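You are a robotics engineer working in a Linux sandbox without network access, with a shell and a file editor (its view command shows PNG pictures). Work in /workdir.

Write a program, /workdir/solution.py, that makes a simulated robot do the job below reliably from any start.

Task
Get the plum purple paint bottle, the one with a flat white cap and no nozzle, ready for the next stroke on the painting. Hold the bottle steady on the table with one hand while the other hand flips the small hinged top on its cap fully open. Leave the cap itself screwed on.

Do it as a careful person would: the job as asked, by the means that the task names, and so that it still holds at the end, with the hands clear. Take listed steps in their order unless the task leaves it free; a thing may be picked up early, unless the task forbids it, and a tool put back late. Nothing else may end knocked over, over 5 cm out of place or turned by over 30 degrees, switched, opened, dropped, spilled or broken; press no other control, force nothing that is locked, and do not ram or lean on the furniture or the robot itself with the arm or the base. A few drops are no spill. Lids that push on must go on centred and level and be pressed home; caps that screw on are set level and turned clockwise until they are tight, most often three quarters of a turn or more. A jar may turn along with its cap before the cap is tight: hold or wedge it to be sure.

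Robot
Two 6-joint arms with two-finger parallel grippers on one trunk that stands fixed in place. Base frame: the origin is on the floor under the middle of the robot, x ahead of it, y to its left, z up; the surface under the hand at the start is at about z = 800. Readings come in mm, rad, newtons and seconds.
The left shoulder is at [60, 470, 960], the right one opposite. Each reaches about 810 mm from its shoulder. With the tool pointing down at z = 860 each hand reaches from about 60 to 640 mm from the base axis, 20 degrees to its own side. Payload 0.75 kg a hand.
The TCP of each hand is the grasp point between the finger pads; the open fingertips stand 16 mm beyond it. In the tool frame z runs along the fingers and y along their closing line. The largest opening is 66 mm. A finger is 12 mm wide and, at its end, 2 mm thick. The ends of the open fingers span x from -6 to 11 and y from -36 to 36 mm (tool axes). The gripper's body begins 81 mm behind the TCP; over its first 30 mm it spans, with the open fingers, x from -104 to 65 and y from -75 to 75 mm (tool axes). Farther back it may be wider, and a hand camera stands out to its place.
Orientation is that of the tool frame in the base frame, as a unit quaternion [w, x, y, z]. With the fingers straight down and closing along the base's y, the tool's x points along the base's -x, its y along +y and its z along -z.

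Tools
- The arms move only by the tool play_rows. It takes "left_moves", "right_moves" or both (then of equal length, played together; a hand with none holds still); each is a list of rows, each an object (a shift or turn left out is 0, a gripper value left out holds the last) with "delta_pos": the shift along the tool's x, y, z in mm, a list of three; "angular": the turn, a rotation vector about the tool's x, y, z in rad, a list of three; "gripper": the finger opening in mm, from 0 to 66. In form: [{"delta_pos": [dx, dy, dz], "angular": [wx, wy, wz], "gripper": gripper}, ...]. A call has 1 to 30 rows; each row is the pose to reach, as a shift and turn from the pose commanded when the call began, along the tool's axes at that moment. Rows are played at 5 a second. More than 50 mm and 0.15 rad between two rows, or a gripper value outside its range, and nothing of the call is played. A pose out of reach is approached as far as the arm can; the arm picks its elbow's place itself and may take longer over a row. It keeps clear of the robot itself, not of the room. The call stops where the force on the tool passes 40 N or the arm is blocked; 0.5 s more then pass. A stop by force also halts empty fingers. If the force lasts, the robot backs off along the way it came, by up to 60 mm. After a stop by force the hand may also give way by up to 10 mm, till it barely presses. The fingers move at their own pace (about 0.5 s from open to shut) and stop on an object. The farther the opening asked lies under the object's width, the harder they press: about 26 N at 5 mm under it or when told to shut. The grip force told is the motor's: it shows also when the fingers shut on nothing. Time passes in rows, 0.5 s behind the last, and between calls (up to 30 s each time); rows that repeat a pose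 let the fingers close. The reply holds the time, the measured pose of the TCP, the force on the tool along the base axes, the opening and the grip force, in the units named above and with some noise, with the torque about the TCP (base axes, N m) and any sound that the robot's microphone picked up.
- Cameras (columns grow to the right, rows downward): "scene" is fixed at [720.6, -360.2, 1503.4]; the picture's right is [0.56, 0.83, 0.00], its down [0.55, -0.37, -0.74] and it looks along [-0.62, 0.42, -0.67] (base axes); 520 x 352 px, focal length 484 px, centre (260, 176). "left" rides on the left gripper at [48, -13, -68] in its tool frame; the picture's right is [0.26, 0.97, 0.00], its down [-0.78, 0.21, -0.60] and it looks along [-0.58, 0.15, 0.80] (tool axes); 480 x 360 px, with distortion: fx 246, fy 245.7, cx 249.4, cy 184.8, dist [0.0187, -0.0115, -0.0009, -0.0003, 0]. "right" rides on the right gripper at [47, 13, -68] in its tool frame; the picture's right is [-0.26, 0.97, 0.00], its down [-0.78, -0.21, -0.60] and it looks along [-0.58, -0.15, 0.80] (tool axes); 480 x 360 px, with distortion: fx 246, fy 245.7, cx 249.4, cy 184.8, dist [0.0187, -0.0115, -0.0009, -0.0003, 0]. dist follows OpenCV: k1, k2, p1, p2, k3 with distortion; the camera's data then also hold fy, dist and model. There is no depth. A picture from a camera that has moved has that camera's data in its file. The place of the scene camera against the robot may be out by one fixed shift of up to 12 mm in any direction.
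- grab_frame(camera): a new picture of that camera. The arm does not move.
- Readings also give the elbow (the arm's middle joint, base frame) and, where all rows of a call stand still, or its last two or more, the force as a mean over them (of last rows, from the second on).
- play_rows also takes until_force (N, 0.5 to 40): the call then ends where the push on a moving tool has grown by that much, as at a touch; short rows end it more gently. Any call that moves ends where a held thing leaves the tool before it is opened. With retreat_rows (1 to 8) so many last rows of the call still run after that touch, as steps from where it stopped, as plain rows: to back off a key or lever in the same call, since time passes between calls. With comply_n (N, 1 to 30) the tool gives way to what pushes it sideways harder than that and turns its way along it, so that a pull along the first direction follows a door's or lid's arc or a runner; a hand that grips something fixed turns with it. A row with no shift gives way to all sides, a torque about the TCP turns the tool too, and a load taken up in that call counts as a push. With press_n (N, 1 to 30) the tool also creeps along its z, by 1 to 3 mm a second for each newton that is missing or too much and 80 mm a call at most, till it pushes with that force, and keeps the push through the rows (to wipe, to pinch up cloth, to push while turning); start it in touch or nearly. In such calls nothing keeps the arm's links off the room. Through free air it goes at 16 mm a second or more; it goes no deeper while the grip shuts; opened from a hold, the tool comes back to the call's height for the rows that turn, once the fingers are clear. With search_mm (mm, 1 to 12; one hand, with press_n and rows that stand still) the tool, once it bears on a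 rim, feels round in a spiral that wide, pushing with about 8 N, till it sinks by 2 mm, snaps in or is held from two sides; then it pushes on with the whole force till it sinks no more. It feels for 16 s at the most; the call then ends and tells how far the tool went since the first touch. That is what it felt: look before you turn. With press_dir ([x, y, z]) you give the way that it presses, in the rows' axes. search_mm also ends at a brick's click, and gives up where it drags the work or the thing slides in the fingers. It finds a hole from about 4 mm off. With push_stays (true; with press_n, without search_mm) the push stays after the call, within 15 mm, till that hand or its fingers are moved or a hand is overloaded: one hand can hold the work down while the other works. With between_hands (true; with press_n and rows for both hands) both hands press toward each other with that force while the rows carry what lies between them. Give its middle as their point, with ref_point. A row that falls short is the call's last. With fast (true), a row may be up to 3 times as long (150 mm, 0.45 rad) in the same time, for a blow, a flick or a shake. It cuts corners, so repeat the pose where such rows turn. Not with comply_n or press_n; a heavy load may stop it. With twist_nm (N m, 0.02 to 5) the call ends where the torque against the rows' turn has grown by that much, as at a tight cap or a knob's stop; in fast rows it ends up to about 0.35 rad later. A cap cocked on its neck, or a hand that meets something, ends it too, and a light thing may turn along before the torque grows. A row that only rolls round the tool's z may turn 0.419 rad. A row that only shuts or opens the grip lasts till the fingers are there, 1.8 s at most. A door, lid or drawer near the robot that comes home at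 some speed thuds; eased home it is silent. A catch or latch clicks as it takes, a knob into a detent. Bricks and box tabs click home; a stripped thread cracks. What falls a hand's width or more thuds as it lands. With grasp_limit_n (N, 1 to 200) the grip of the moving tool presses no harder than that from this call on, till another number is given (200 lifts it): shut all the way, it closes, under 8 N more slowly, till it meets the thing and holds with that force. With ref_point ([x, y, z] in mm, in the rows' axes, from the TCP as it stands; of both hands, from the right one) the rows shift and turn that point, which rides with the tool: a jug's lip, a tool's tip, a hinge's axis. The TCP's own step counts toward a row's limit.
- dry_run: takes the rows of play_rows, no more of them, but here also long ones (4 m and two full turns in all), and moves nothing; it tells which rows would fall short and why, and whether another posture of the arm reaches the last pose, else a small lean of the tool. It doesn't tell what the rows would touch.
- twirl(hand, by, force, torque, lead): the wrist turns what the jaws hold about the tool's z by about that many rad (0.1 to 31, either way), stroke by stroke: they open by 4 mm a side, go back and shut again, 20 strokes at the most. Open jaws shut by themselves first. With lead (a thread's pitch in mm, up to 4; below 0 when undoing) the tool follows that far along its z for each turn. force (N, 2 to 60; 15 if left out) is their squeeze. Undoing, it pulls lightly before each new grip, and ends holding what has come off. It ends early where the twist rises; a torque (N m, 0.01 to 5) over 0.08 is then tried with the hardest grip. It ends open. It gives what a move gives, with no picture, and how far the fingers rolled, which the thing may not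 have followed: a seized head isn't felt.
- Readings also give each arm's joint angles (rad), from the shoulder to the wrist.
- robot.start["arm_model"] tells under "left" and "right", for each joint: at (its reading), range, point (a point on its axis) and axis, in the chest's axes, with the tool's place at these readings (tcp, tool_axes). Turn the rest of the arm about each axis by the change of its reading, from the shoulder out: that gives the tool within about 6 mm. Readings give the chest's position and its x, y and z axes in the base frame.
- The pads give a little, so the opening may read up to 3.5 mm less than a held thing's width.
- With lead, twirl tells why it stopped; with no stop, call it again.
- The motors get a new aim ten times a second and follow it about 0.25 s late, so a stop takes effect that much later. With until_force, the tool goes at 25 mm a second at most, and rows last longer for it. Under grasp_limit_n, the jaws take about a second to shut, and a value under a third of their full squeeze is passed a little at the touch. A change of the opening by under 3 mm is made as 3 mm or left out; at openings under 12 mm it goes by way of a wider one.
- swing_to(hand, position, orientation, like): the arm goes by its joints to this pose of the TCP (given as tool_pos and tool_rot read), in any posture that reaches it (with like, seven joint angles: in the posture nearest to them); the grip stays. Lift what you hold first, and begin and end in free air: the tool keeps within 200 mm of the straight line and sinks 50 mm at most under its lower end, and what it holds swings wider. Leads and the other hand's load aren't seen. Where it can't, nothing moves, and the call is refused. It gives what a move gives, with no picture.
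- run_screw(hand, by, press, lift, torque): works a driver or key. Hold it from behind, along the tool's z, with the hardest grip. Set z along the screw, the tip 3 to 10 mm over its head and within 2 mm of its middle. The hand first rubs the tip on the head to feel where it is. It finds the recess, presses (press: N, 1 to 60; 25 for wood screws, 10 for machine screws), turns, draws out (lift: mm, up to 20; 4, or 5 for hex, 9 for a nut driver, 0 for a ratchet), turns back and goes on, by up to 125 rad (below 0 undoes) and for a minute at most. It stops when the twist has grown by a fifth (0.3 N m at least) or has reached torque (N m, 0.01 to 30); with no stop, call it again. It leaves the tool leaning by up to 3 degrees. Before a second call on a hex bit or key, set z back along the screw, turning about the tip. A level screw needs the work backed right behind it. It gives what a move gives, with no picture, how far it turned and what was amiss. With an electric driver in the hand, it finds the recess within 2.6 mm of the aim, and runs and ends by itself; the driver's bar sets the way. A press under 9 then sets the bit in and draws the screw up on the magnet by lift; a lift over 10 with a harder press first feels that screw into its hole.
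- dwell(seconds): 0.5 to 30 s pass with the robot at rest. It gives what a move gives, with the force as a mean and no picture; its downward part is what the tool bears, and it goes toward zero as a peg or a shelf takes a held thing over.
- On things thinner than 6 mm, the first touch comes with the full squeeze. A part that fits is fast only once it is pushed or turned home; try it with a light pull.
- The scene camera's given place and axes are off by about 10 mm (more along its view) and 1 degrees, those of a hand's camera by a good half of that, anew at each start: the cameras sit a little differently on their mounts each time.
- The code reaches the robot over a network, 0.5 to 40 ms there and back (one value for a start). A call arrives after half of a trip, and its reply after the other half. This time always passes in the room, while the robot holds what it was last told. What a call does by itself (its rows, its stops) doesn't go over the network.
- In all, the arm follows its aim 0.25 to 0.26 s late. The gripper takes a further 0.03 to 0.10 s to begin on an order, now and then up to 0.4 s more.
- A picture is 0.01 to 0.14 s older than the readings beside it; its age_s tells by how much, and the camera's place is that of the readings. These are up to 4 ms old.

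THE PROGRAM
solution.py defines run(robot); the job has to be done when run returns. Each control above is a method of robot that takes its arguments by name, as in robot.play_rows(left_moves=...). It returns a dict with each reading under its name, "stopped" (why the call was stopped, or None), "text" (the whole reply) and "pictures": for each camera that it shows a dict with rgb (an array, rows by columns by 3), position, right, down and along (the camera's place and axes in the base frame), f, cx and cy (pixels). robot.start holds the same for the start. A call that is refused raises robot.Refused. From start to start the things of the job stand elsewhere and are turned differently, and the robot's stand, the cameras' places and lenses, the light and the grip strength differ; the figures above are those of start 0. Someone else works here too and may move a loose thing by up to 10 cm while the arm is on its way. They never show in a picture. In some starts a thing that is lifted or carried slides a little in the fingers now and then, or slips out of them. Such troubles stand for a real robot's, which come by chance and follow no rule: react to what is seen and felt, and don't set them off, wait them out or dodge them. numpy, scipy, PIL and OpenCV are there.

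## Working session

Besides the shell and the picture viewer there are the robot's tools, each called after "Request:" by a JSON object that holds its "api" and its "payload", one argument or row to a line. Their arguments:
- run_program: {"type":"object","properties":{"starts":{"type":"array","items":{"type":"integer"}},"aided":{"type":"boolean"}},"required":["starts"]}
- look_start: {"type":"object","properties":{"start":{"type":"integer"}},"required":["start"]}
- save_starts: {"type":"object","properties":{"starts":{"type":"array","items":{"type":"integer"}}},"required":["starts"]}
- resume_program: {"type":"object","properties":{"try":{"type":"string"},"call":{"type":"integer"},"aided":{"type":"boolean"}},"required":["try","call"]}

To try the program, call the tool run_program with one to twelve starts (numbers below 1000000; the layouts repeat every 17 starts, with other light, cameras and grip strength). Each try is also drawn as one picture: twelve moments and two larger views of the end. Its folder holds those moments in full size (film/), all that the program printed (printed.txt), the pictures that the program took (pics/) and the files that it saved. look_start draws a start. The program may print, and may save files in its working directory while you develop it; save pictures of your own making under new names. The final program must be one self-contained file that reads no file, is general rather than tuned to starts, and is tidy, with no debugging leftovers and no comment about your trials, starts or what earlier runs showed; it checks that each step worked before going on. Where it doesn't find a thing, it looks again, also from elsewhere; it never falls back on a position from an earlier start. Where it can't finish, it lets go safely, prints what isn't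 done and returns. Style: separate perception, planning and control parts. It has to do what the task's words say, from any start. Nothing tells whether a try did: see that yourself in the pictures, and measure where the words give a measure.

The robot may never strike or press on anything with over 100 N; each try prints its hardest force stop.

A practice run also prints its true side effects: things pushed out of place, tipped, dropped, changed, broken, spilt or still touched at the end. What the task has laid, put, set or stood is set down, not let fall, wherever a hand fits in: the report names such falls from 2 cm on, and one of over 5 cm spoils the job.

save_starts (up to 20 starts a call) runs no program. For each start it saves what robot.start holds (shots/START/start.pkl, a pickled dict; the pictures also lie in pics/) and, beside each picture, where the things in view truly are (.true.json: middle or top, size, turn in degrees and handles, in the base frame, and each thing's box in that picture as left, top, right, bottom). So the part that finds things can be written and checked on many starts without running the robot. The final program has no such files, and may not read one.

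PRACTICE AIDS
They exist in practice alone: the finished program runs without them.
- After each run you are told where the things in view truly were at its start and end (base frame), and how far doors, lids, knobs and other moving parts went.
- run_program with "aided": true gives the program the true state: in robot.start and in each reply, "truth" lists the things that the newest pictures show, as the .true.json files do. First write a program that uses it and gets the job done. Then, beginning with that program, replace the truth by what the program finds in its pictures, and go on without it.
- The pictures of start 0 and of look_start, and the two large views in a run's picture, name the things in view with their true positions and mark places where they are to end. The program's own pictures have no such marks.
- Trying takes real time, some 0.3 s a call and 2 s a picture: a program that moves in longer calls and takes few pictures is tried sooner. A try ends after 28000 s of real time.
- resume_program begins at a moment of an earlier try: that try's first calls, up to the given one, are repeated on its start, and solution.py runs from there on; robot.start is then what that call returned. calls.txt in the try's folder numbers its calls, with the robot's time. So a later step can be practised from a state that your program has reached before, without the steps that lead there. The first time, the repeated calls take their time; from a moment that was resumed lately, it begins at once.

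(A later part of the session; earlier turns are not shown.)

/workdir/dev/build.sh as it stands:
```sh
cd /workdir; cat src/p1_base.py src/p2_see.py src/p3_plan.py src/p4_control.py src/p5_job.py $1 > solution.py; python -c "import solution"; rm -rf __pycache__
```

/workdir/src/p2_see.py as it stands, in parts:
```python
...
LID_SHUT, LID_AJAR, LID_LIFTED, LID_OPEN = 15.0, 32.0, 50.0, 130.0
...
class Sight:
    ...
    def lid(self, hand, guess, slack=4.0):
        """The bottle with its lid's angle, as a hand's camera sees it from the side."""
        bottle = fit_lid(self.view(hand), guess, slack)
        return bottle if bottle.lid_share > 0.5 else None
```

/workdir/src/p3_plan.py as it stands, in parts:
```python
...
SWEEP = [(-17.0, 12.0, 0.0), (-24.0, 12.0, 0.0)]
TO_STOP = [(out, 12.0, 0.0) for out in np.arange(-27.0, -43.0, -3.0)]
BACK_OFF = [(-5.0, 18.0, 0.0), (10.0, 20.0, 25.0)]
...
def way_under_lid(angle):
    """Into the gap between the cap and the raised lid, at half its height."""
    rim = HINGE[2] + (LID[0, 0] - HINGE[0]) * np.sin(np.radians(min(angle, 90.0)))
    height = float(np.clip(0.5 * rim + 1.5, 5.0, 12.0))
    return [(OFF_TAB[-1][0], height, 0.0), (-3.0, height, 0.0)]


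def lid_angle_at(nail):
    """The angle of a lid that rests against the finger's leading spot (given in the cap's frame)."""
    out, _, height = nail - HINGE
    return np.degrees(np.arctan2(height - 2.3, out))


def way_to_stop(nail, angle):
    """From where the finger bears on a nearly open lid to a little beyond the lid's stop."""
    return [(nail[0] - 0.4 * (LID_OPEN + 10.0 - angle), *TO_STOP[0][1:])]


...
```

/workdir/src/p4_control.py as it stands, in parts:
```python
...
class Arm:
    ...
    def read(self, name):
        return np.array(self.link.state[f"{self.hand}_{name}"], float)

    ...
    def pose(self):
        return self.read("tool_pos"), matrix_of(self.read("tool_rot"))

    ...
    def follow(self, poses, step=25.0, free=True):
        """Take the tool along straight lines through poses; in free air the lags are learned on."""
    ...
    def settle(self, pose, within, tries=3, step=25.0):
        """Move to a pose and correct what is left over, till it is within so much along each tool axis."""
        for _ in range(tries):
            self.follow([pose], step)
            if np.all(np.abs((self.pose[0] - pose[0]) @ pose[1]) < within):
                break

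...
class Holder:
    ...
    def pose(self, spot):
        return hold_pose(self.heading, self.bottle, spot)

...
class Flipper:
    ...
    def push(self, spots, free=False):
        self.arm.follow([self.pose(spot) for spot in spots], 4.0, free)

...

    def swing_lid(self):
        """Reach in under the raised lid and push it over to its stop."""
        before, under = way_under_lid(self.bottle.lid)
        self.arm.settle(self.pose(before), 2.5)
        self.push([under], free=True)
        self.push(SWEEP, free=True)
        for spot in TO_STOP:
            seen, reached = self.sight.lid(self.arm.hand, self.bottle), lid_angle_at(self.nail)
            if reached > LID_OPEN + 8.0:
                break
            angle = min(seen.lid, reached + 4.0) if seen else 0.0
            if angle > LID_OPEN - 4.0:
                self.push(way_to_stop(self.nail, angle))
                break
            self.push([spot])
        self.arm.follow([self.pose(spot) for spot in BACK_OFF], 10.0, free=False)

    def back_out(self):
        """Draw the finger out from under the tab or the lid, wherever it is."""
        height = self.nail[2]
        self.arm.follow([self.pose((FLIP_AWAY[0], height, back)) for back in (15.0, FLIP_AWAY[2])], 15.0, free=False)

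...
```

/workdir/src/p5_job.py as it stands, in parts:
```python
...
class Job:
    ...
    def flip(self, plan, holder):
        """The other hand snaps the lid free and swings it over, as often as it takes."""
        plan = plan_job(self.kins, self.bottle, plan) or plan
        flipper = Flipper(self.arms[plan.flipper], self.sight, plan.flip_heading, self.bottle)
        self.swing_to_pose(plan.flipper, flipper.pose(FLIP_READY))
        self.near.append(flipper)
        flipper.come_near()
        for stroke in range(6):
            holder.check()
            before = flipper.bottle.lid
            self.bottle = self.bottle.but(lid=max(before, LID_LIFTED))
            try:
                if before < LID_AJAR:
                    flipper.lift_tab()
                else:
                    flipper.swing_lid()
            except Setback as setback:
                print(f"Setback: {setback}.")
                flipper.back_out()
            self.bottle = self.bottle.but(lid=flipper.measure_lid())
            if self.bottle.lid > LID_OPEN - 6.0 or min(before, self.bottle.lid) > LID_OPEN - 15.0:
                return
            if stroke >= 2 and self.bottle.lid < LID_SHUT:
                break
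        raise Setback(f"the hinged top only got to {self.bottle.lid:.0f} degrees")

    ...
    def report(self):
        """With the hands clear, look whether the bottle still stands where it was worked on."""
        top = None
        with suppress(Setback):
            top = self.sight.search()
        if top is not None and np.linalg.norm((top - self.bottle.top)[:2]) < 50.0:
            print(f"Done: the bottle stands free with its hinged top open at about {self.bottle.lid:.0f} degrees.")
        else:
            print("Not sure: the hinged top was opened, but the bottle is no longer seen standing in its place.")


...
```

View /workdir/dev/m.png

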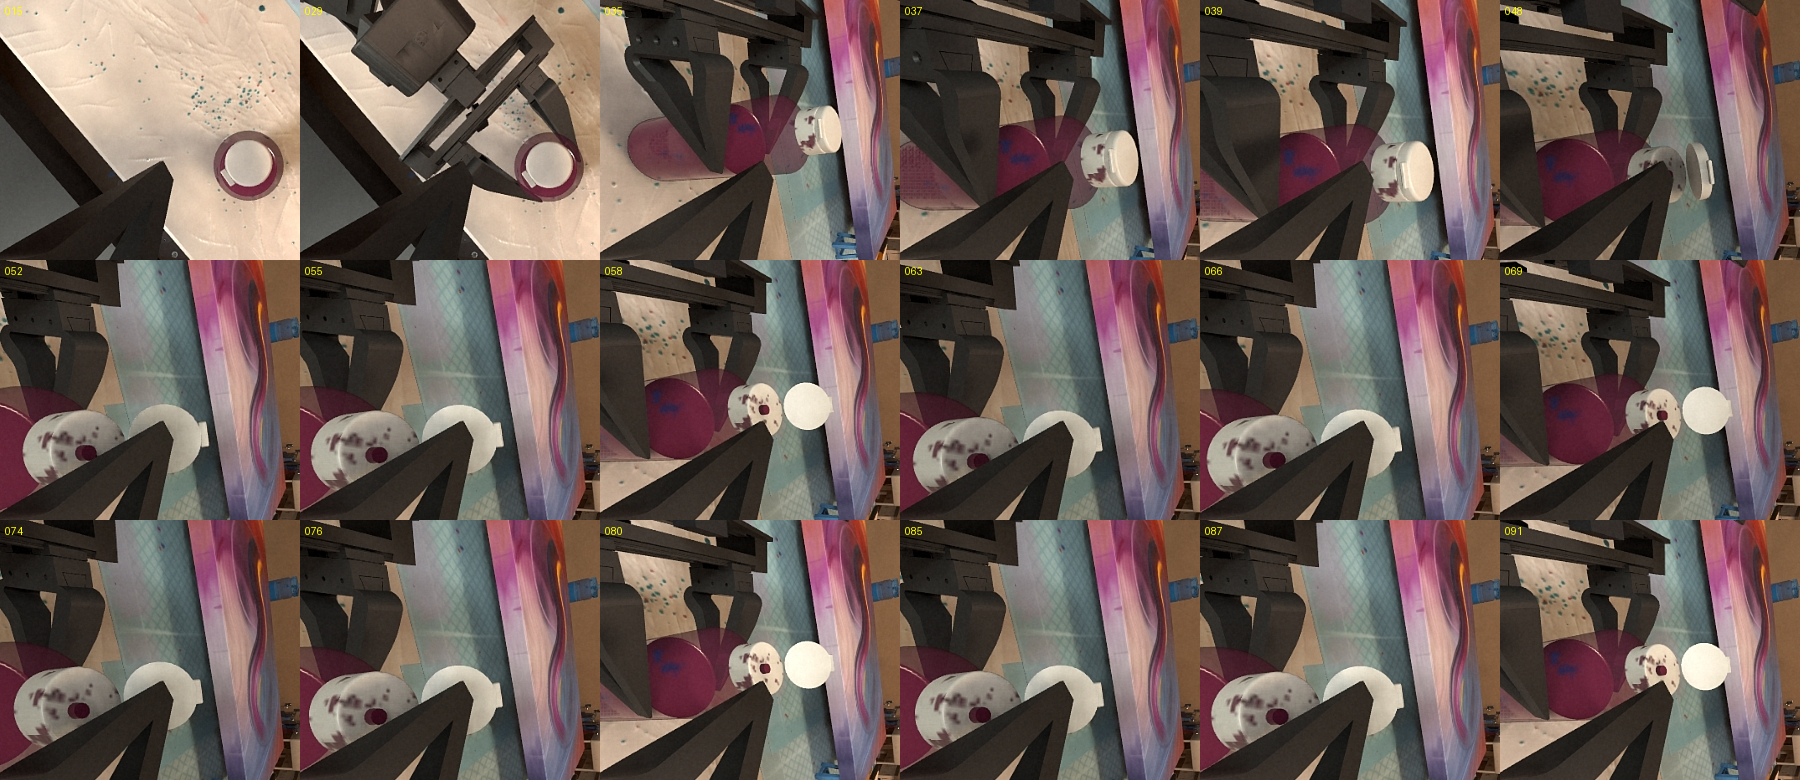

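```bash
cd /workdir && sh dev/build.sh dev/dbg.py
```

```text
(no output)
```

Request:
{"api": "run_program", "payload": {
  "starts": [303,218,321,320],
  "aided": true
}}

```text
start 303: the program ran to its end; ended at 192 s after 157 calls; force stops 0; side effects: none; picture: runs/032_start303/film.png
truly, at the start (base frame, mm): plum paint bottle middle [358.0, -127.0, 880.0], turned -95.0 degrees; plum flip top middle [358.0, -127.0, 967.0], turned to -0.0 degrees (shut 0.0, open 130.0); plum bottle cap middle [358.0, -127.0, 956.0], turned -95.0 degrees
truly, at the end (base frame, mm): plum paint bottle middle [361.0, -127.0, 880.0], turned -93.0 degrees; plum flip top middle [389.0, -129.0, 975.0], turned to 130.0 degrees (shut 0.0, open 130.0); plum bottle cap middle [361.0, -127.0, 956.0], turned -93.0 degrees; sky blue cup lid middle [581.0, 334.0, 894.0], turned -90.0 degrees; sky blue paint cup middle [581.0, 334.0, 847.0], turned -90.0 degrees
truly, parts that move: plum flip top turns from 0 (shut) to 130 (open) degrees: -0 at the start, -0 to 130 on the way, 130 at the end
Setback: the hinged top only got to 114 degrees.
Done: the bottle stands free with its hinged top open at about 116 degrees.

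start 218: the program ran to its end; ended at 78 s after 60 calls; force stops 0; side effects: none; picture: runs/032_start218/film.png
truly, at the start (base frame, mm): plum paint bottle middle [358.0, -127.0, 880.0], turned -95.0 degrees; plum flip top middle [358.0, -127.0, 967.0], turned to -0.0 degrees (shut 0.0, open 130.0); plum bottle cap middle [358.0, -127.0, 956.0], turned -95.0 degrees
truly, at the end (base frame, mm): plum paint bottle middle [360.0, -127.0, 880.0], turned -95.0 degrees; plum flip top middle [387.0, -130.0, 975.0], turned to 130.0 degrees (shut 0.0, open 130.0); plum bottle cap middle [360.0, -127.0, 956.0], turned -95.0 degrees; sky blue cup lid middle [581.0, 334.0, 894.0], turned -90.0 degrees; sky blue paint cup middle [581.0, 334.0, 847.0], turned -90.0 degrees
truly, parts that move: plum flip top turns from 0 (shut) to 130 (open) degrees: -0 at the start, -0 to 130 on the way, 130 at the end
Done: the bottle stands free with its hinged top open at about 128 degrees.

start 321: the program ran to its end; ended at 75 s after 58 calls; force stops 0; side effects: none; picture: runs/032_start321/film.png
truly, at the start (base frame, mm): plum paint bottle middle [444.0, -74.0, 880.0], turned -86.0 degrees; plum flip top middle [444.0, -74.0, 967.0], turned to -0.0 degrees (shut 0.0, open 130.0); plum bottle cap middle [444.0, -74.0, 956.0], turned -86.0 degrees
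truly, at the end (base frame, mm): plum paint bottle middle [446.0, -75.0, 880.0], turned -85.0 degrees; plum flip top middle [474.0, -72.0, 975.0], turned to 130.0 degrees (shut 0.0, open 130.0); plum bottle cap middle [446.0, -75.0, 956.0], turned -85.0 degrees
truly, parts that move: plum flip top turns from 0 (shut) to 130 (open) degrees: -0 at the start, -0 to 130 on the way, 130 at the end
Done: the bottle stands free with its hinged top open at about 129 degrees.

start 320: the program ran to its end; ended at 79 s after 62 calls; force stops 0; side effects: none; picture: runs/032_start320/film.png
truly, at the start (base frame, mm): plum paint bottle middle [358.0, -127.0, 880.0], turned -95.0 degrees; plum flip top middle [358.0, -127.0, 967.0], turned to -0.0 degrees (shut 0.0, open 130.0); plum bottle cap middle [358.0, -127.0, 956.0], turned -95.0 degrees; canvas riser middle [680.0, -392.0, 830.0], turned -76.0 degrees
truly, at the end (base frame, mm): plum paint bottle middle [359.0, -127.0, 880.0], turned -95.0 degrees; plum flip top middle [387.0, -129.0, 975.0], turned to 130.0 degrees (shut 0.0, open 130.0); plum bottle cap middle [359.0, -127.0, 956.0], turned -95.0 degrees; sky blue cup lid middle [581.0, 334.0, 894.0], turned -90.0 degrees; sky blue paint cup middle [581.0, 334.0, 847.0], turned -90.0 degrees
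truly, parts that move: plum flip top turns from 0 (shut) to 130 (open) degrees: -0 at the start, -0 to 130 on the way, 130 at the end
Done: the bottle stands free with its hinged top open at about 129 degrees.
```

```bash
cd /workdir && cp final_v3.py solution.py; python dev/sum.py 'runs/032*'; sed -n '/swing_lid/,/clear_away/p' runs/032_start303/notes.txt | grep -v calibrate | grep "==\|push\|TRUE\|fit_lid" | cut -c1-150; cat dev/lp.py
```

```text
032_start218 r sk-29 grip2 capmove2 tilt1 end130 tabs 174/0.23 174/0.36 174/0.50 |L 16,-12 15,1 4,19 <46 .82> |S <116 .93> <124 .00> <127 .98> <128 .82>
032_start303 r sk-29 grip3 capmove1 tilt0 end130 tabs 174/0.07 174/0.39 174/0.30 176/0.29 |L 16,-11 15,0 6,18 <43 .92> |S <114 .66> <126 .99> <128 .99> <113 .80> |S <130 .97> <129 .98> <114 .78> |S <129 .99> <129 .98> <113 .76> |S <129 .97> <129 .98> <114 .80> |S <129 .99> <129 .99> <114 .75> RESTART <127 .77> |S <129 .98> <129 .99> <115 .77> |S <129 .98> <129 .98> <115 .79> |S <130 .98> <129 .97> <116 .77>
032_start320 r sk-29 grip2 capmove2 tilt0 end130 tabs 174/0.00 174/0.49 174/0.53 174/0.56 |L 15,-11 14,-1 12,6 4,18 <45 .69> |S <115 .95> <122 .98> <127 .98> <129 .85>
032_start321 r sk-27 grip1 capmove2 tilt0 end130 tabs -176/0.25 -174/0.30 -174/0.46 |L 15,-11 14,-0 12,6 4,17 <53 .85> |S <118 .89> <126 .98> <129 .99> <129 .94>
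40 == Flipper swing_lid t 
42 push (-3.00 9.10 0.00) nail [-2.8  0.3  9.4] 0.0s
43 push (-24.00 12.00 0.00) nail [-23.3   0.2  12.3] 0.0s
44    TRUE lid 116.40 ((359.00 -128.00 880.00) -185.00 0) ((360.00 -128.00 957.00) -185.00)
44 fit_lid B([ 357.6 -126.7  974.1] ax[ 0.1 -1.3] tab 176 lid 114 c0.68 b0.40 l0.66) 0.7s
45 push (-27.00 12.00 0.00) nail [-27.2   0.3  12.1] 0.0s
46    TRUE lid 127.10 ((359.00 -128.00 880.00) -185.00 0) ((360.00 -128.00 957.00) -185.00)
46 fit_lid B([ 357.7 -126.6  973.9] ax[ 0.2 -1.4] tab 176 lid 126 c0.87 b0.36 l0.99) 0.7s
47 push (-30.00 12.00 0.00) nail [-29.3   0.   11.7] 0.0s
48    TRUE lid 130.00 ((360.00 -128.00 880.00) -184.00 1) ((360.00 -127.00 957.00) -184.00)
48 fit_lid B([ 358.4 -126.5  974.3] ax[ 1.1 -1.4] tab 176 lid 128 c0.87 b0.32 l0.99) 0.7s
49 push (-33.92 12.00 0.00) nail [-32.4  -1.9  11.5] 0.0s
50 == Flipper measure_lid t 
51    TRUE lid 130.00 ((360.00 -127.00 880.00) -184.00 0) ((360.00 -127.00 957.00) -184.00)
51 fit_lid B([ 359.5 -126.4  972.9] ax[ 0.  -0.8] tab 175 lid 113 c0.83 b0.68 l0.80) 0.8s
51 == Flipper swing_lid t 
54 push (-3.00 12.00 0.00) nail [-3.3 -1.6 11.8] 0.0s
55 push (-24.00 12.00 0.00) nail [-24.1  -0.5  12.9] 0.0s
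56    TRUE lid 130.00 ((360.00 -128.00 880.00) -184.00 0) ((360.00 -128.00 957.00) -184.00)
56 fit_lid B([ 357.9 -126.6  974.2] ax[ 0.  -1.4] tab 176 lid 130 c0.86 b0.40 l0.97) 0.6s
57 push (-27.00 12.00 0.00) nail [-27.   -1.1  12.1] 0.0s
58    TRUE lid 130.00 ((360.00 -127.00 880.00) -184.00 0) ((360.00 -127.00 957.00) -184.00)
58 fit_lid B([ 358.2 -126.4  974.1] ax[ 0.7 -1.5] tab 176 lid 129 c0.87 b0.36 l0.98) 0.6s
59 push (-31.51 12.00 0.00) nail [-29.9  -2.8  12.7] 0.0s
60 == Flipper measure_lid t 
61    TRUE lid 130.00 ((360.00 -127.00 880.00) -184.00 0) ((361.00 -127.00 957.00) -184.00)
61 fit_lid B([ 359.5 -126.2  972.5] ax[-0.4 -0.5] tab 175 lid 114 c0.82 b0.66 l0.78) 0.7s
61 == Flipper swing_lid t 
63 push (-3.00 12.00 0.00) nail [-3.1  0.3 12. ] 0.0s
64 push (-24.00 12.00 0.00) nail [-23.5  -1.   12.6] 0.0s
65    TRUE lid 130.00 ((360.00 -127.00 880.00) -184.00 0) ((360.00 -127.00 957.00) -184.00)
65 fit_lid B([ 358.  -126.3  974.1] ax[ 0.5 -1.5] tab 176 lid 129 c0.87 b0.40 l0.99) 0.6s
66 push (-27.00 12.00 0.00) nail [-26.5  -0.3  12.4] 0.0s
67    TRUE lid 130.00 ((360.00 -127.00 880.00) -184.00 0) ((360.00 -127.00 957.00) -184.00)
67 fit_lid B([ 358.1 -126.5  974.2] ax[ 0.8 -1.7] tab 176 lid 129 c0.87 b0.32 l0.98) 0.7s
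68 push (-31.04 12.00 0.00) nail [-29.1  -1.9  12.3] 0.0s
69 == Flipper measure_lid t 
70    TRUE lid 130.00 ((360.00 -127.00 880.00) -184.00 0) ((361.00 -127.00 957.00) -184.00)
70 fit_lid B([ 359.9 -126.2  972.7] ax[-0.3 -0.7] tab 175 lid 113 c0.81 b0.66 l0.76) 0.7s
70 == Flipper swing_lid t 
72 push (-3.00 12.00 0.00) nail [-4.7 -1.8 11.5] 0.0s
73 push (-24.00 12.00 0.00) nail [-23.9  -0.4  12.4] 0.0s
74    TRUE lid 130.00 ((360.00 -127.00 880.00) -184.00 0) ((360.00 -127.00 957.00) -184.00)
74 fit_lid B([ 357.9 -126.2  974.4] ax[ 0.2 -1.4] tab 176 lid 129 c0.87 b0.40 l0.97) 0.6s
75 push (-27.00 12.00 0.00) nail [-26.6  -0.8  11.9] 0.0s
76    TRUE lid 130.00 ((360.00 -127.00 880.00) -184.00 0) ((361.00 -127.00 957.00) -184.00)
76 fit_lid B([ 358.5 -126.1  974.3] ax[ 0.7 -1.4] tab 176 lid 129 c0.87 b0.36 l0.98) 0.6s
77 push (-31.03 12.00 0.00) nail [-28.5  -1.6  11.7] 0.0s
78 == Flipper measure_lid t 
79    TRUE lid 130.00 ((360.00 -127.00 880.00) -184.00 0) ((361.00 -127.00 957.00) -184.00)
79 fit_lid B([ 359.7 -126.3  972.8] ax[ 0.1 -0.8] tab 175 lid 114 c0.82 b0.72 l0.80) 0.7s
79 == Flipper swing_lid t 
81 push (-3.00 12.00 0.00) nail [-3.9 -1.2 11.4] 0.0s
82 push (-24.00 12.00 0.00) nail [-23.8  -1.6  11.7] 0.0s
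83    TRUE lid 130.00 ((360.00 -127.00 880.00) -184.00 0) ((360.00 -127.00 957.00) -184.00)
83 fit_lid B([ 358.2 -126.   974.4] ax[ 0.2 -1.4] tab 176 lid 129 c0.87 b0.40 l0.99) 0.6s
84 push (-27.00 12.00 0.00) nail [-26.1  -1.   11.8] 0.0s
85    TRUE lid 130.00 ((360.00 -127.00 880.00) -184.00 0) ((360.00 -127.00 957.00) -184.00)
85 fit_lid B([ 358.2 -126.4  973.8] ax[ 0.3 -1.4] tab 176 lid 129 c0.88 b0.36 l0.99) 0.6s
86 push (-30.55 12.00 0.00) nail [-28.1  -1.7  12.1] 0.0s
87 == Flipper measure_lid t 
88    TRUE lid 130.00 ((360.00 -127.00 880.00) -184.00 0) ((361.00 -127.00 957.00) -184.00)
88 fit_lid B([ 359.9 -126.2  972.6] ax[-0.4 -0.6] tab 175 lid 114 c0.79 b0.61 l0.75) 0.7s
88 == Job clear_away t 98.80
120 == Flipper swing_lid t 
122 push (-3.00 12.00 0.00) nail [-3.   0.5  9.2] 0.0s
123 push (-24.00 12.00 0.00) nail [-25.    1.1  11.8] 0.0s
124    TRUE lid 130.00 ((361.00 -128.00 880.00) -184.00 0) ((361.00 -128.00 956.00) -184.00)
124 fit_lid B([ 358.5 -126.8  974. ] ax[ 0.1 -1.5] tab 176 lid 129 c0.85 b0.36 l0.98) 0.5s
125 push (-27.00 12.00 0.00) nail [-26.6   0.3  10.7] 0.0s
126    TRUE lid 130.00 ((361.00 -128.00 880.00) -184.00 0) ((361.00 -128.00 956.00) -184.00)
126 fit_lid B([ 358.9 -126.9  973.8] ax[ 0.3 -1.5] tab 176 lid 129 c0.87 b0.36 l0.99) 0.5s
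127 push (-31.17 12.00 0.00) nail [-29.7  -0.8  11.8] 0.0s
128 == Flipper measure_lid t 
129    TRUE lid 130.00 ((361.00 -128.00 880.00) -184.00 0) ((361.00 -128.00 956.00) -184.00)
129 fit_lid B([ 359.7 -126.9  972.8] ax[-0.6 -0.8] tab 176 lid 115 c0.80 b0.66 l0.77) 0.6s
129 == Flipper swing_lid t 
131 push (-3.00 12.00 0.00) nail [-4.1  0.8 10.2] 0.0s
132 push (-24.00 12.00 0.00) nail [-23.3  -0.4  11.9] 0.0s
133    TRUE lid 130.00 ((361.00 -128.00 880.00) -184.00 0) ((361.00 -128.00 956.00) -184.00)
133 fit_lid B([ 358.8 -126.7  973.9] ax[-0.1 -1.3] tab 177 lid 129 c0.86 b0.40 l0.98) 0.6s
134 push (-27.00 12.00 0.00) nail [-27.3  -0.7  12.4] 0.0s
135    TRUE lid 130.00 ((361.00 -128.00 880.00) -184.00 0) ((361.00 -128.00 956.00) -183.00)
135 fit_lid B([ 358.8 -126.6  973.8] ax[ 0.3 -1.6] tab 177 lid 129 c0.85 b0.36 l0.98) 0.7s
136 push (-31.82 12.00 0.00) nail [-29.7  -1.6  12.2] 0.0s
137 == Flipper measure_lid t 
138    TRUE lid 130.00 ((361.00 -128.00 880.00) -183.00 0) ((361.00 -128.00 957.00) -183.00)
138 fit_lid B([ 360.3 -126.6  972.7] ax[-0.3 -0.8] tab 176 lid 115 c0.81 b0.68 l0.79) 0.7s
138 == Flipper swing_lid t 
140 push (-3.00 12.00 0.00) nail [-4.4 -1.2 10.7] 0.0s
141 push (-24.00 12.00 0.00) nail [-24.6   0.5  13.3] 0.0s
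142    TRUE lid 130.00 ((361.00 -128.00 880.00) -183.00 0) ((361.00 -128.00 956.00) -183.00)
142 fit_lid B([ 358.8 -126.8  973.8] ax[-0.4 -1.3] tab 177 lid 130 c0.85 b0.40 l0.98) 0.7s
143 push (-27.00 12.00 0.00) nail [-27.   -0.   12.4] 0.0s
144    TRUE lid 130.00 ((361.00 -128.00 880.00) -183.00 0) ((361.00 -128.00 957.00) -183.00)
144 fit_lid B([ 359.  -126.7  974. ] ax[ 0.6 -1.4] tab 177 lid 129 c0.85 b0.36 l0.97) 0.7s
145 push (-31.51 12.00 0.00) nail [-30.2  -2.2  12.4] 0.0s
146 == Flipper measure_lid t 
147    TRUE lid 130.00 ((361.00 -127.00 880.00) -183.00 0) ((361.00 -127.00 956.00) -183.00)
147 fit_lid B([ 360.3 -126.3  972.4] ax[-0.9 -0.7] tab 176 lid 116 c0.80 b0.67 l0.77) 0.8s
147 == Job clear_away t 173.90
"""montage of fits: run:call ..."""
exec(open('/workdir/dev/load.py').read())
import re
L=[]
for a in sys.argv[1:]:
    d,want=a.split(':');d='runs/'+d;want=list(map(int,want.split(',')));st,P=pics(d);eyes={h:HandEye(h) for h in HANDS}
    for h in HANDS: eyes[h].calibrate([p for i,c,p,g,r in P if c==h][0],66)
    fits={}
    for l in open(d+'/notes.txt'):
        if ' fit_lid B(' in l or ' fit_bottle B(' in l:
            v=re.findall(r'\[([^\]]*)\]',l);tab=re.findall(r'tab (\S+)',l)[0];lid=float(re.findall(r' lid (-?\d+)',l)[0])
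            fits[int(l.split()[0])]=Bottle(np.array(v[0].split(),float),np.r_[np.radians(np.array(v[1].split(),float)),1],None if tab=='None' else float(tab),lid),re.findall(r' (c\d\.\d+ b\d\.\d+ l\d\.\d+)',l)[0].replace('0.','.')
    for i,c,pic,gap,r in P:
        if i in want:
            v=View(eyes[c].in_base(pic),eyes[c].finger_mask(pic,gap));b,s=fits[i]
            L.append(draw(v,b,size=330,half=int(70*246/np.linalg.norm(b.top-v.camera.position)),label='%s#%d %.0f %s'%(d[-3:],i,b.lid,s)))
sheet(L,4)
```

```bash
cd /workdir && python - <<'EOF'
def edit(p,pairs):
    s=open(p).read()
    for a,b in pairs:
        assert s.count(a)==1,a
        s=s.replace(a,b)
    open(p,'w').write(s)
s=open('src/p4_control.py').read()
old=s[s.index('    def swing_lid(self):'):s.index('    def back_out(self):')]
edit('src/p4_control.py',[(old,'''    def push_to_stop(self):
        """Go on in short steps with a look after each; tells whether the lid was seen to come to its stop."""
        for spot in TO_STOP:
            seen, reached = self.sight.lid(self.arm.hand, self.bottle), lid_angle_at(self.nail)
            angle = min(seen.lid, reached + 4.0) if seen else 0.0
            if reached > LID_OPEN + 8.0:
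                return angle > LID_OPEN - 4.0
            if angle > LID_OPEN - 4.0:
                self.push(way_to_stop(self.nail, angle))
                return True
            self.push([spot])
        return False

    def swing_lid(self):
        """Reach in under the raised lid, push it over and back off; tells whether it was seen at its stop."""
        before, under = way_under_lid(self.bottle.lid)
        self.arm.settle(self.pose(before), 2.5)
        self.push([under], free=True)
        self.push(SWEEP, free=True)
        at_stop = self.push_to_stop()
        self.arm.follow([self.pose(spot) for spot in BACK_OFF], 10.0, free=False)
        return at_stop

''')])
edit('src/p5_job.py',[
('            before = flipper.bottle.lid\n','            before, at_stop = flipper.bottle.lid, False\n'),
('                    flipper.swing_lid()\n','                    at_stop = flipper.swing_lid()\n'),
('''            if self.bottle.lid > LID_OPEN - 6.0 or min(before, self.bottle.lid) > LID_OPEN - 15.0:
''','''            # A lid that faces the camera may read low, so one seen at its stop need only have stayed back.
            doubt = 30.0 if at_stop else 15.0 if before > LID_OPEN - 15.0 else 6.0
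            if self.bottle.lid > LID_OPEN - doubt:
'''),
('''print(f"Done: the bottle stands free with its hinged top open at about {self.bottle.lid:.0f} degrees.")''',
 '''print("Done: the bottle stands free, with its hinged top fully open.")'''),
])
EOF
sh dev/build.sh dev/dbg.py; sed -n '/def flip(self/,/def attempt/p' src/p5_job.py
```

```text
    def flip(self, plan, holder):
        """The other hand snaps the lid free and swings it over, as often as it takes."""
        plan = plan_job(self.kins, self.bottle, plan) or plan
        flipper = Flipper(self.arms[plan.flipper], self.sight, plan.flip_heading, self.bottle)
        self.swing_to_pose(plan.flipper, flipper.pose(FLIP_READY))
        self.near.append(flipper)
        flipper.come_near()
        for stroke in range(6):
            holder.check()
            before, at_stop = flipper.bottle.lid, False
            self.bottle = self.bottle.but(lid=max(before, LID_LIFTED))
            try:
                if before < LID_AJAR:
                    flipper.lift_tab()
                else:
                    at_stop = flipper.swing_lid()
            except Setback as setback:
                print(f"Setback: {setback}.")
                flipper.back_out()
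            self.bottle = self.bottle.but(lid=flipper.measure_lid())
            # A lid that faces the camera may read low, so one seen at its stop need only have stayed back.
            doubt = 30.0 if at_stop else 15.0 if before > LID_OPEN - 15.0 else 6.0
            if self.bottle.lid > LID_OPEN - doubt:
                return
            if stroke >= 2 and self.bottle.lid < LID_SHUT:
                break
        raise Setback(f"the hinged top only got to {self.bottle.lid:.0f} degrees")

    def attempt(self):
```

Request:
{"api": "run_program", "payload": {
  "starts": [303,235,208,207,204,5003,227,321],
  "aided": true
}}

```text
start 303: the program ran to its end; ended at 77 s after 60 calls; force stops 0; side effects: none; picture: runs/033_start303/film.png
truly, at the start (base frame, mm): plum paint bottle middle [358.0, -127.0, 880.0], turned -95.0 degrees; plum flip top middle [358.0, -127.0, 967.0], turned to -0.0 degrees (shut 0.0, open 130.0); plum bottle cap middle [358.0, -127.0, 956.0], turned -95.0 degrees
truly, at the end (base frame, mm): plum paint bottle middle [360.0, -127.0, 880.0], turned -94.0 degrees; plum flip top middle [388.0, -129.0, 975.0], turned to 130.0 degrees (shut 0.0, open 130.0); plum bottle cap middle [360.0, -127.0, 956.0], turned -94.0 degrees; sky blue cup lid middle [581.0, 334.0, 894.0], turned -90.0 degrees; sky blue paint cup middle [581.0, 334.0, 847.0], turned -90.0 degrees
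truly, parts that move: plum flip top turns from 0 (shut) to 130 (open) degrees: -0 at the start, -0 to 130 on the way, 130 at the end
Done: the bottle stands free, with its hinged top fully open.

start 235: the program ran to its end; ended at 80 s after 62 calls; force stops 0; side effects: none; picture: runs/033_start235/film.png
truly, at the start (base frame, mm): plum paint bottle middle [358.0, -127.0, 880.0], turned -95.0 degrees; plum flip top middle [358.0, -127.0, 967.0], turned to -0.0 degrees (shut 0.0, open 130.0); plum bottle cap middle [358.0, -127.0, 956.0], turned -95.0 degrees; sky blue cup lid middle [581.0, 334.0, 894.0], turned -90.0 degrees; aqua cup lid middle [623.0, 413.0, 886.0], turned 10.0 degrees; mint flip top middle [697.0, 426.0, 969.0], turned to -0.0 degrees (shut 0.0, open 130.0); sky blue paint cup middle [581.0, 334.0, 847.0], turned -90.0 degrees; mint bottle cap middle [697.0, 426.0, 957.0], turned -70.0 degrees
truly, at the end (base frame, mm): plum paint bottle middle [357.0, -127.0, 880.0], turned -95.0 degrees; plum flip top middle [385.0, -130.0, 975.0], turned to 130.0 degrees (shut 0.0, open 130.0); plum bottle cap middle [357.0, -127.0, 956.0], turned -95.0 degrees; sky blue cup lid middle [581.0, 334.0, 894.0], turned -90.0 degrees; sky blue paint cup middle [581.0, 334.0, 847.0], turned -90.0 degrees
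truly, parts that move: plum flip top turns from 0 (shut) to 130 (open) degrees: -0 at the start, -0 to 130 on the way, 130 at the end; mint flip top turns from 0 (shut) to 130 (open) degrees: -0 at the start, -0 to -0 on the way, -0 at the end
Done: the bottle stands free, with its hinged top fully open.

start 208: the program ran to its end; ended at 86 s after 69 calls; force stops 0; side effects: none; picture: runs/033_start208/film.png
truly, at the start (base frame, mm): plum paint bottle middle [408.0, -25.0, 880.0], turned 82.0 degrees; plum flip top middle [408.0, -25.0, 967.0], turned to -0.0 degrees (shut 0.0, open 130.0); plum bottle cap middle [408.0, -25.0, 956.0], turned 82.0 degrees
truly, at the end (base frame, mm): plum paint bottle middle [407.0, -25.0, 880.0], turned 82.0 degrees; plum flip top middle [380.0, -21.0, 975.0], turned to 130.0 degrees (shut 0.0, open 130.0); plum bottle cap middle [407.0, -25.0, 956.0], turned 82.0 degrees
truly, parts that move: plum flip top turns from 0 (shut) to 130 (open) degrees: -0 at the start, -0 to 130 on the way, 130 at the end
Done: the bottle stands free, with its hinged top fully open.

start 207: the program ran to its end; ended at 75 s after 57 calls; force stops 0; side effects: none; picture: runs/033_start207/film.png
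truly, at the start (base frame, mm): plum paint bottle middle [457.0, -113.0, 880.0], turned -77.0 degrees; plum flip top middle [457.0, -113.0, 967.0], turned to -0.0 degrees (shut 0.0, open 130.0); plum bottle cap middle [457.0, -113.0, 956.0], turned -77.0 degrees
truly, at the end (base frame, mm): plum paint bottle middle [459.0, -114.0, 880.0], turned -76.0 degrees; plum flip top middle [485.0, -107.0, 975.0], turned to 130.0 degrees (shut 0.0, open 130.0); plum bottle cap middle [459.0, -114.0, 956.0], turned -76.0 degrees; sky blue cup lid middle [581.0, 384.0, 894.0], turned -90.0 degrees
truly, parts that move: plum flip top turns from 0 (shut) to 130 (open) degrees: -0 at the start, -0 to 130 on the way, 130 at the end
Done: the bottle stands free, with its hinged top fully open.

start 204: the program ran to its end; ended at 72 s after 56 calls; force stops 0; side effects: none; picture: runs/033_start204/film.png
truly, at the start (base frame, mm): plum paint bottle middle [435.0, -69.0, 880.0], turned -51.0 degrees; plum flip top middle [435.0, -69.0, 967.0], turned to -0.0 degrees (shut 0.0, open 130.0); plum bottle cap middle [435.0, -69.0, 956.0], turned -51.0 degrees
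truly, at the end (base frame, mm): plum paint bottle middle [436.0, -70.0, 880.0], turned -51.0 degrees; plum flip top middle [457.0, -53.0, 975.0], turned to 130.0 degrees (shut 0.0, open 130.0); plum bottle cap middle [436.0, -70.0, 956.0], turned -51.0 degrees; sky blue cup lid middle [631.0, 284.0, 894.0], turned -90.0 degrees
truly, parts that move: plum flip top turns from 0 (shut) to 130 (open) degrees: -0 at the start, -0 to 130 on the way, 130 at the end
Done: the bottle stands free, with its hinged top fully open.

start 5003: the program ran to its end; ended at 89 s after 70 calls; force stops 0; side effects: none; picture: runs/033_start5003/film.png
truly, at the start (base frame, mm): plum paint bottle middle [459.0, 74.0, 880.0], turned -23.0 degrees; plum flip top middle [459.0, 74.0, 967.0], turned to -0.0 degrees (shut 0.0, open 130.0); plum bottle cap middle [459.0, 74.0, 956.0], turned -23.0 degrees; sky blue cup lid middle [631.0, 384.0, 894.0], turned -90.0 degrees
truly, at the end (base frame, mm): plum paint bottle middle [459.0, 74.0, 880.0], turned -23.0 degrees; plum flip top middle [470.0, 99.0, 975.0], turned to 130.0 degrees (shut 0.0, open 130.0); plum bottle cap middle [459.0, 74.0, 956.0], turned -23.0 degrees
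truly, parts that move: plum flip top turns from 0 (shut) to 130 (open) degrees: -0 at the start, -0 to 130 on the way, 130 at the end; teal nozzle tip turns from 0 (shut) to 130 (open) degrees: -0 at the start, -0 to -0 on the way, -0 at the end
Done: the bottle stands free, with its hinged top fully open.

start 227: the program ran to its end; ended at 80 s after 61 calls; force stops 0; side effects: none; picture: runs/033_start227/film.png
truly, at the start (base frame, mm): plum paint bottle middle [478.0, 5.0, 880.0], turned 70.0 degrees; plum flip top middle [478.0, 5.0, 967.0], turned to -0.0 degrees (shut 0.0, open 130.0); plum bottle cap middle [478.0, 5.0, 956.0], turned 70.0 degrees
truly, at the end (base frame, mm): plum paint bottle middle [479.0, 5.0, 880.0], turned 72.0 degrees; plum flip top middle [453.0, 13.0, 975.0], turned to 130.0 degrees (shut 0.0, open 130.0); plum bottle cap middle [479.0, 5.0, 956.0], turned 72.0 degrees
truly, parts that move: plum flip top turns from 0 (shut) to 130 (open) degrees: -0 at the start, -0 to 130 on the way, 130 at the end; teal nozzle tip turns from 0 (shut) to 130 (open) degrees: -0 at the start, -0 to -0 on the way, -0 at the end; mint flip top turns from 0 (shut) to 130 (open) degrees: -0 at the start, -0 to -0 on the way, -0 at the end
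Done: the bottle stands free, with its hinged top fully open.

start 321: the program ran to its end; ended at 73 s after 55 calls; force stops 0; side effects: none; picture: runs/033_start321/film.png
truly, at the start (base frame, mm): plum paint bottle middle [444.0, -74.0, 880.0], turned -86.0 degrees; plum flip top middle [444.0, -74.0, 967.0], turned to -0.0 degrees (shut 0.0, open 130.0); plum bottle cap middle [444.0, -74.0, 956.0], turned -86.0 degrees
truly, at the end (base frame, mm): plum paint bottle middle [446.0, -75.0, 880.0], turned -85.0 degrees; plum flip top middle [473.0, -72.0, 975.0], turned to 130.0 degrees (shut 0.0, open 130.0); plum bottle cap middle [446.0, -75.0, 956.0], turned -85.0 degrees
truly, parts that move: plum flip top turns from 0 (shut) to 130 (open) degrees: -0 at the start, -0 to 130 on the way, 130 at the end
Done: the bottle stands free, with its hinged top fully open.
```

```bash
cd /workdir && python dev/sum.py 'runs/033*'
```

```text
033_start204 r sk-18 grip1 capmove1 tilt0 end130 tabs -142/0.28 -142/0.37 -142/0.46 |L 14,-12 13,3 2,22 <54 .86> |S <120 .93> <127 .97> <127 .93>
033_start207 r sk-19 grip1 capmove1 tilt0 end130 tabs -168/0.25 -164/0.27 -166/0.47 |L 14,-11 13,3 2,19 <44 .51> |S <117 .47> <120 .47> <133 .56> <131 .72>
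033_start208 r sk49 grip2 capmove2 tilt1 end130 tabs -6/0.38 -6/0.28 -6/0.44 |L 16,-12 15,2 4,15 <53 .88> |S <123 .82> <122 .76> <122 .85> <121 .76> <122 .82> <123 .82> <129 .77>
033_start227 r sk57 grip1 capmove1 tilt0 end130 tabs -20/0.36 -18/0.39 -18/0.36 |L 16,-14 16,-4 10,1 2,12 <54 .89> |S <126 .80> <129 .85> <130 .94>
033_start235 r sk-30 grip3 capmove2 tilt1 end130 tabs 176/0.31 174/0.30 174/0.38 |L 15,-13 14,-1 12,6 4,18 <45 .83> |S <123 .99> <124 .99> <125 .99> <128 .00> <123 .84>
033_start303 r sk-29 grip3 capmove1 tilt1 end130 tabs 176/0.08 174/0.36 174/0.27 176/0.48 |L 15,-11 14,0 5,18 <43 .90> |S <116 .77> <127 .98> <114 .76>
033_start321 r sk-27 grip1 capmove1 tilt0 end130 tabs -176/0.25 -174/0.30 -174/0.49 |L 15,-12 14,0 5,16 <52 .87> |S <118 .88> <127 .98> <117 .83>
033_start5003 r sk-7 grip0 capmove1 tilt0 end130 tabs -112/0.23 -114/0.22 -114/0.42 |L 14,-10 14,-1 11,8 3,19 <30 .59> |L 14,-11 13,2 2,16 <55 .83> |S <117 .82> <125 .78> <130 .86> <128 .82>
```

```bash
cd /workdir && sh dev/build.sh && wc -l solution.py && grep -n "pickle\|truth\|open(" solution.py; awk 'length>120' solution.py | wc -l; python3 -m py_compile solution.py && echo ok; ls runs | tail -5
```

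```text
1304 solution.py
0
ok
033_start227
033_start235
033_start303
033_start321
033_start5003
```

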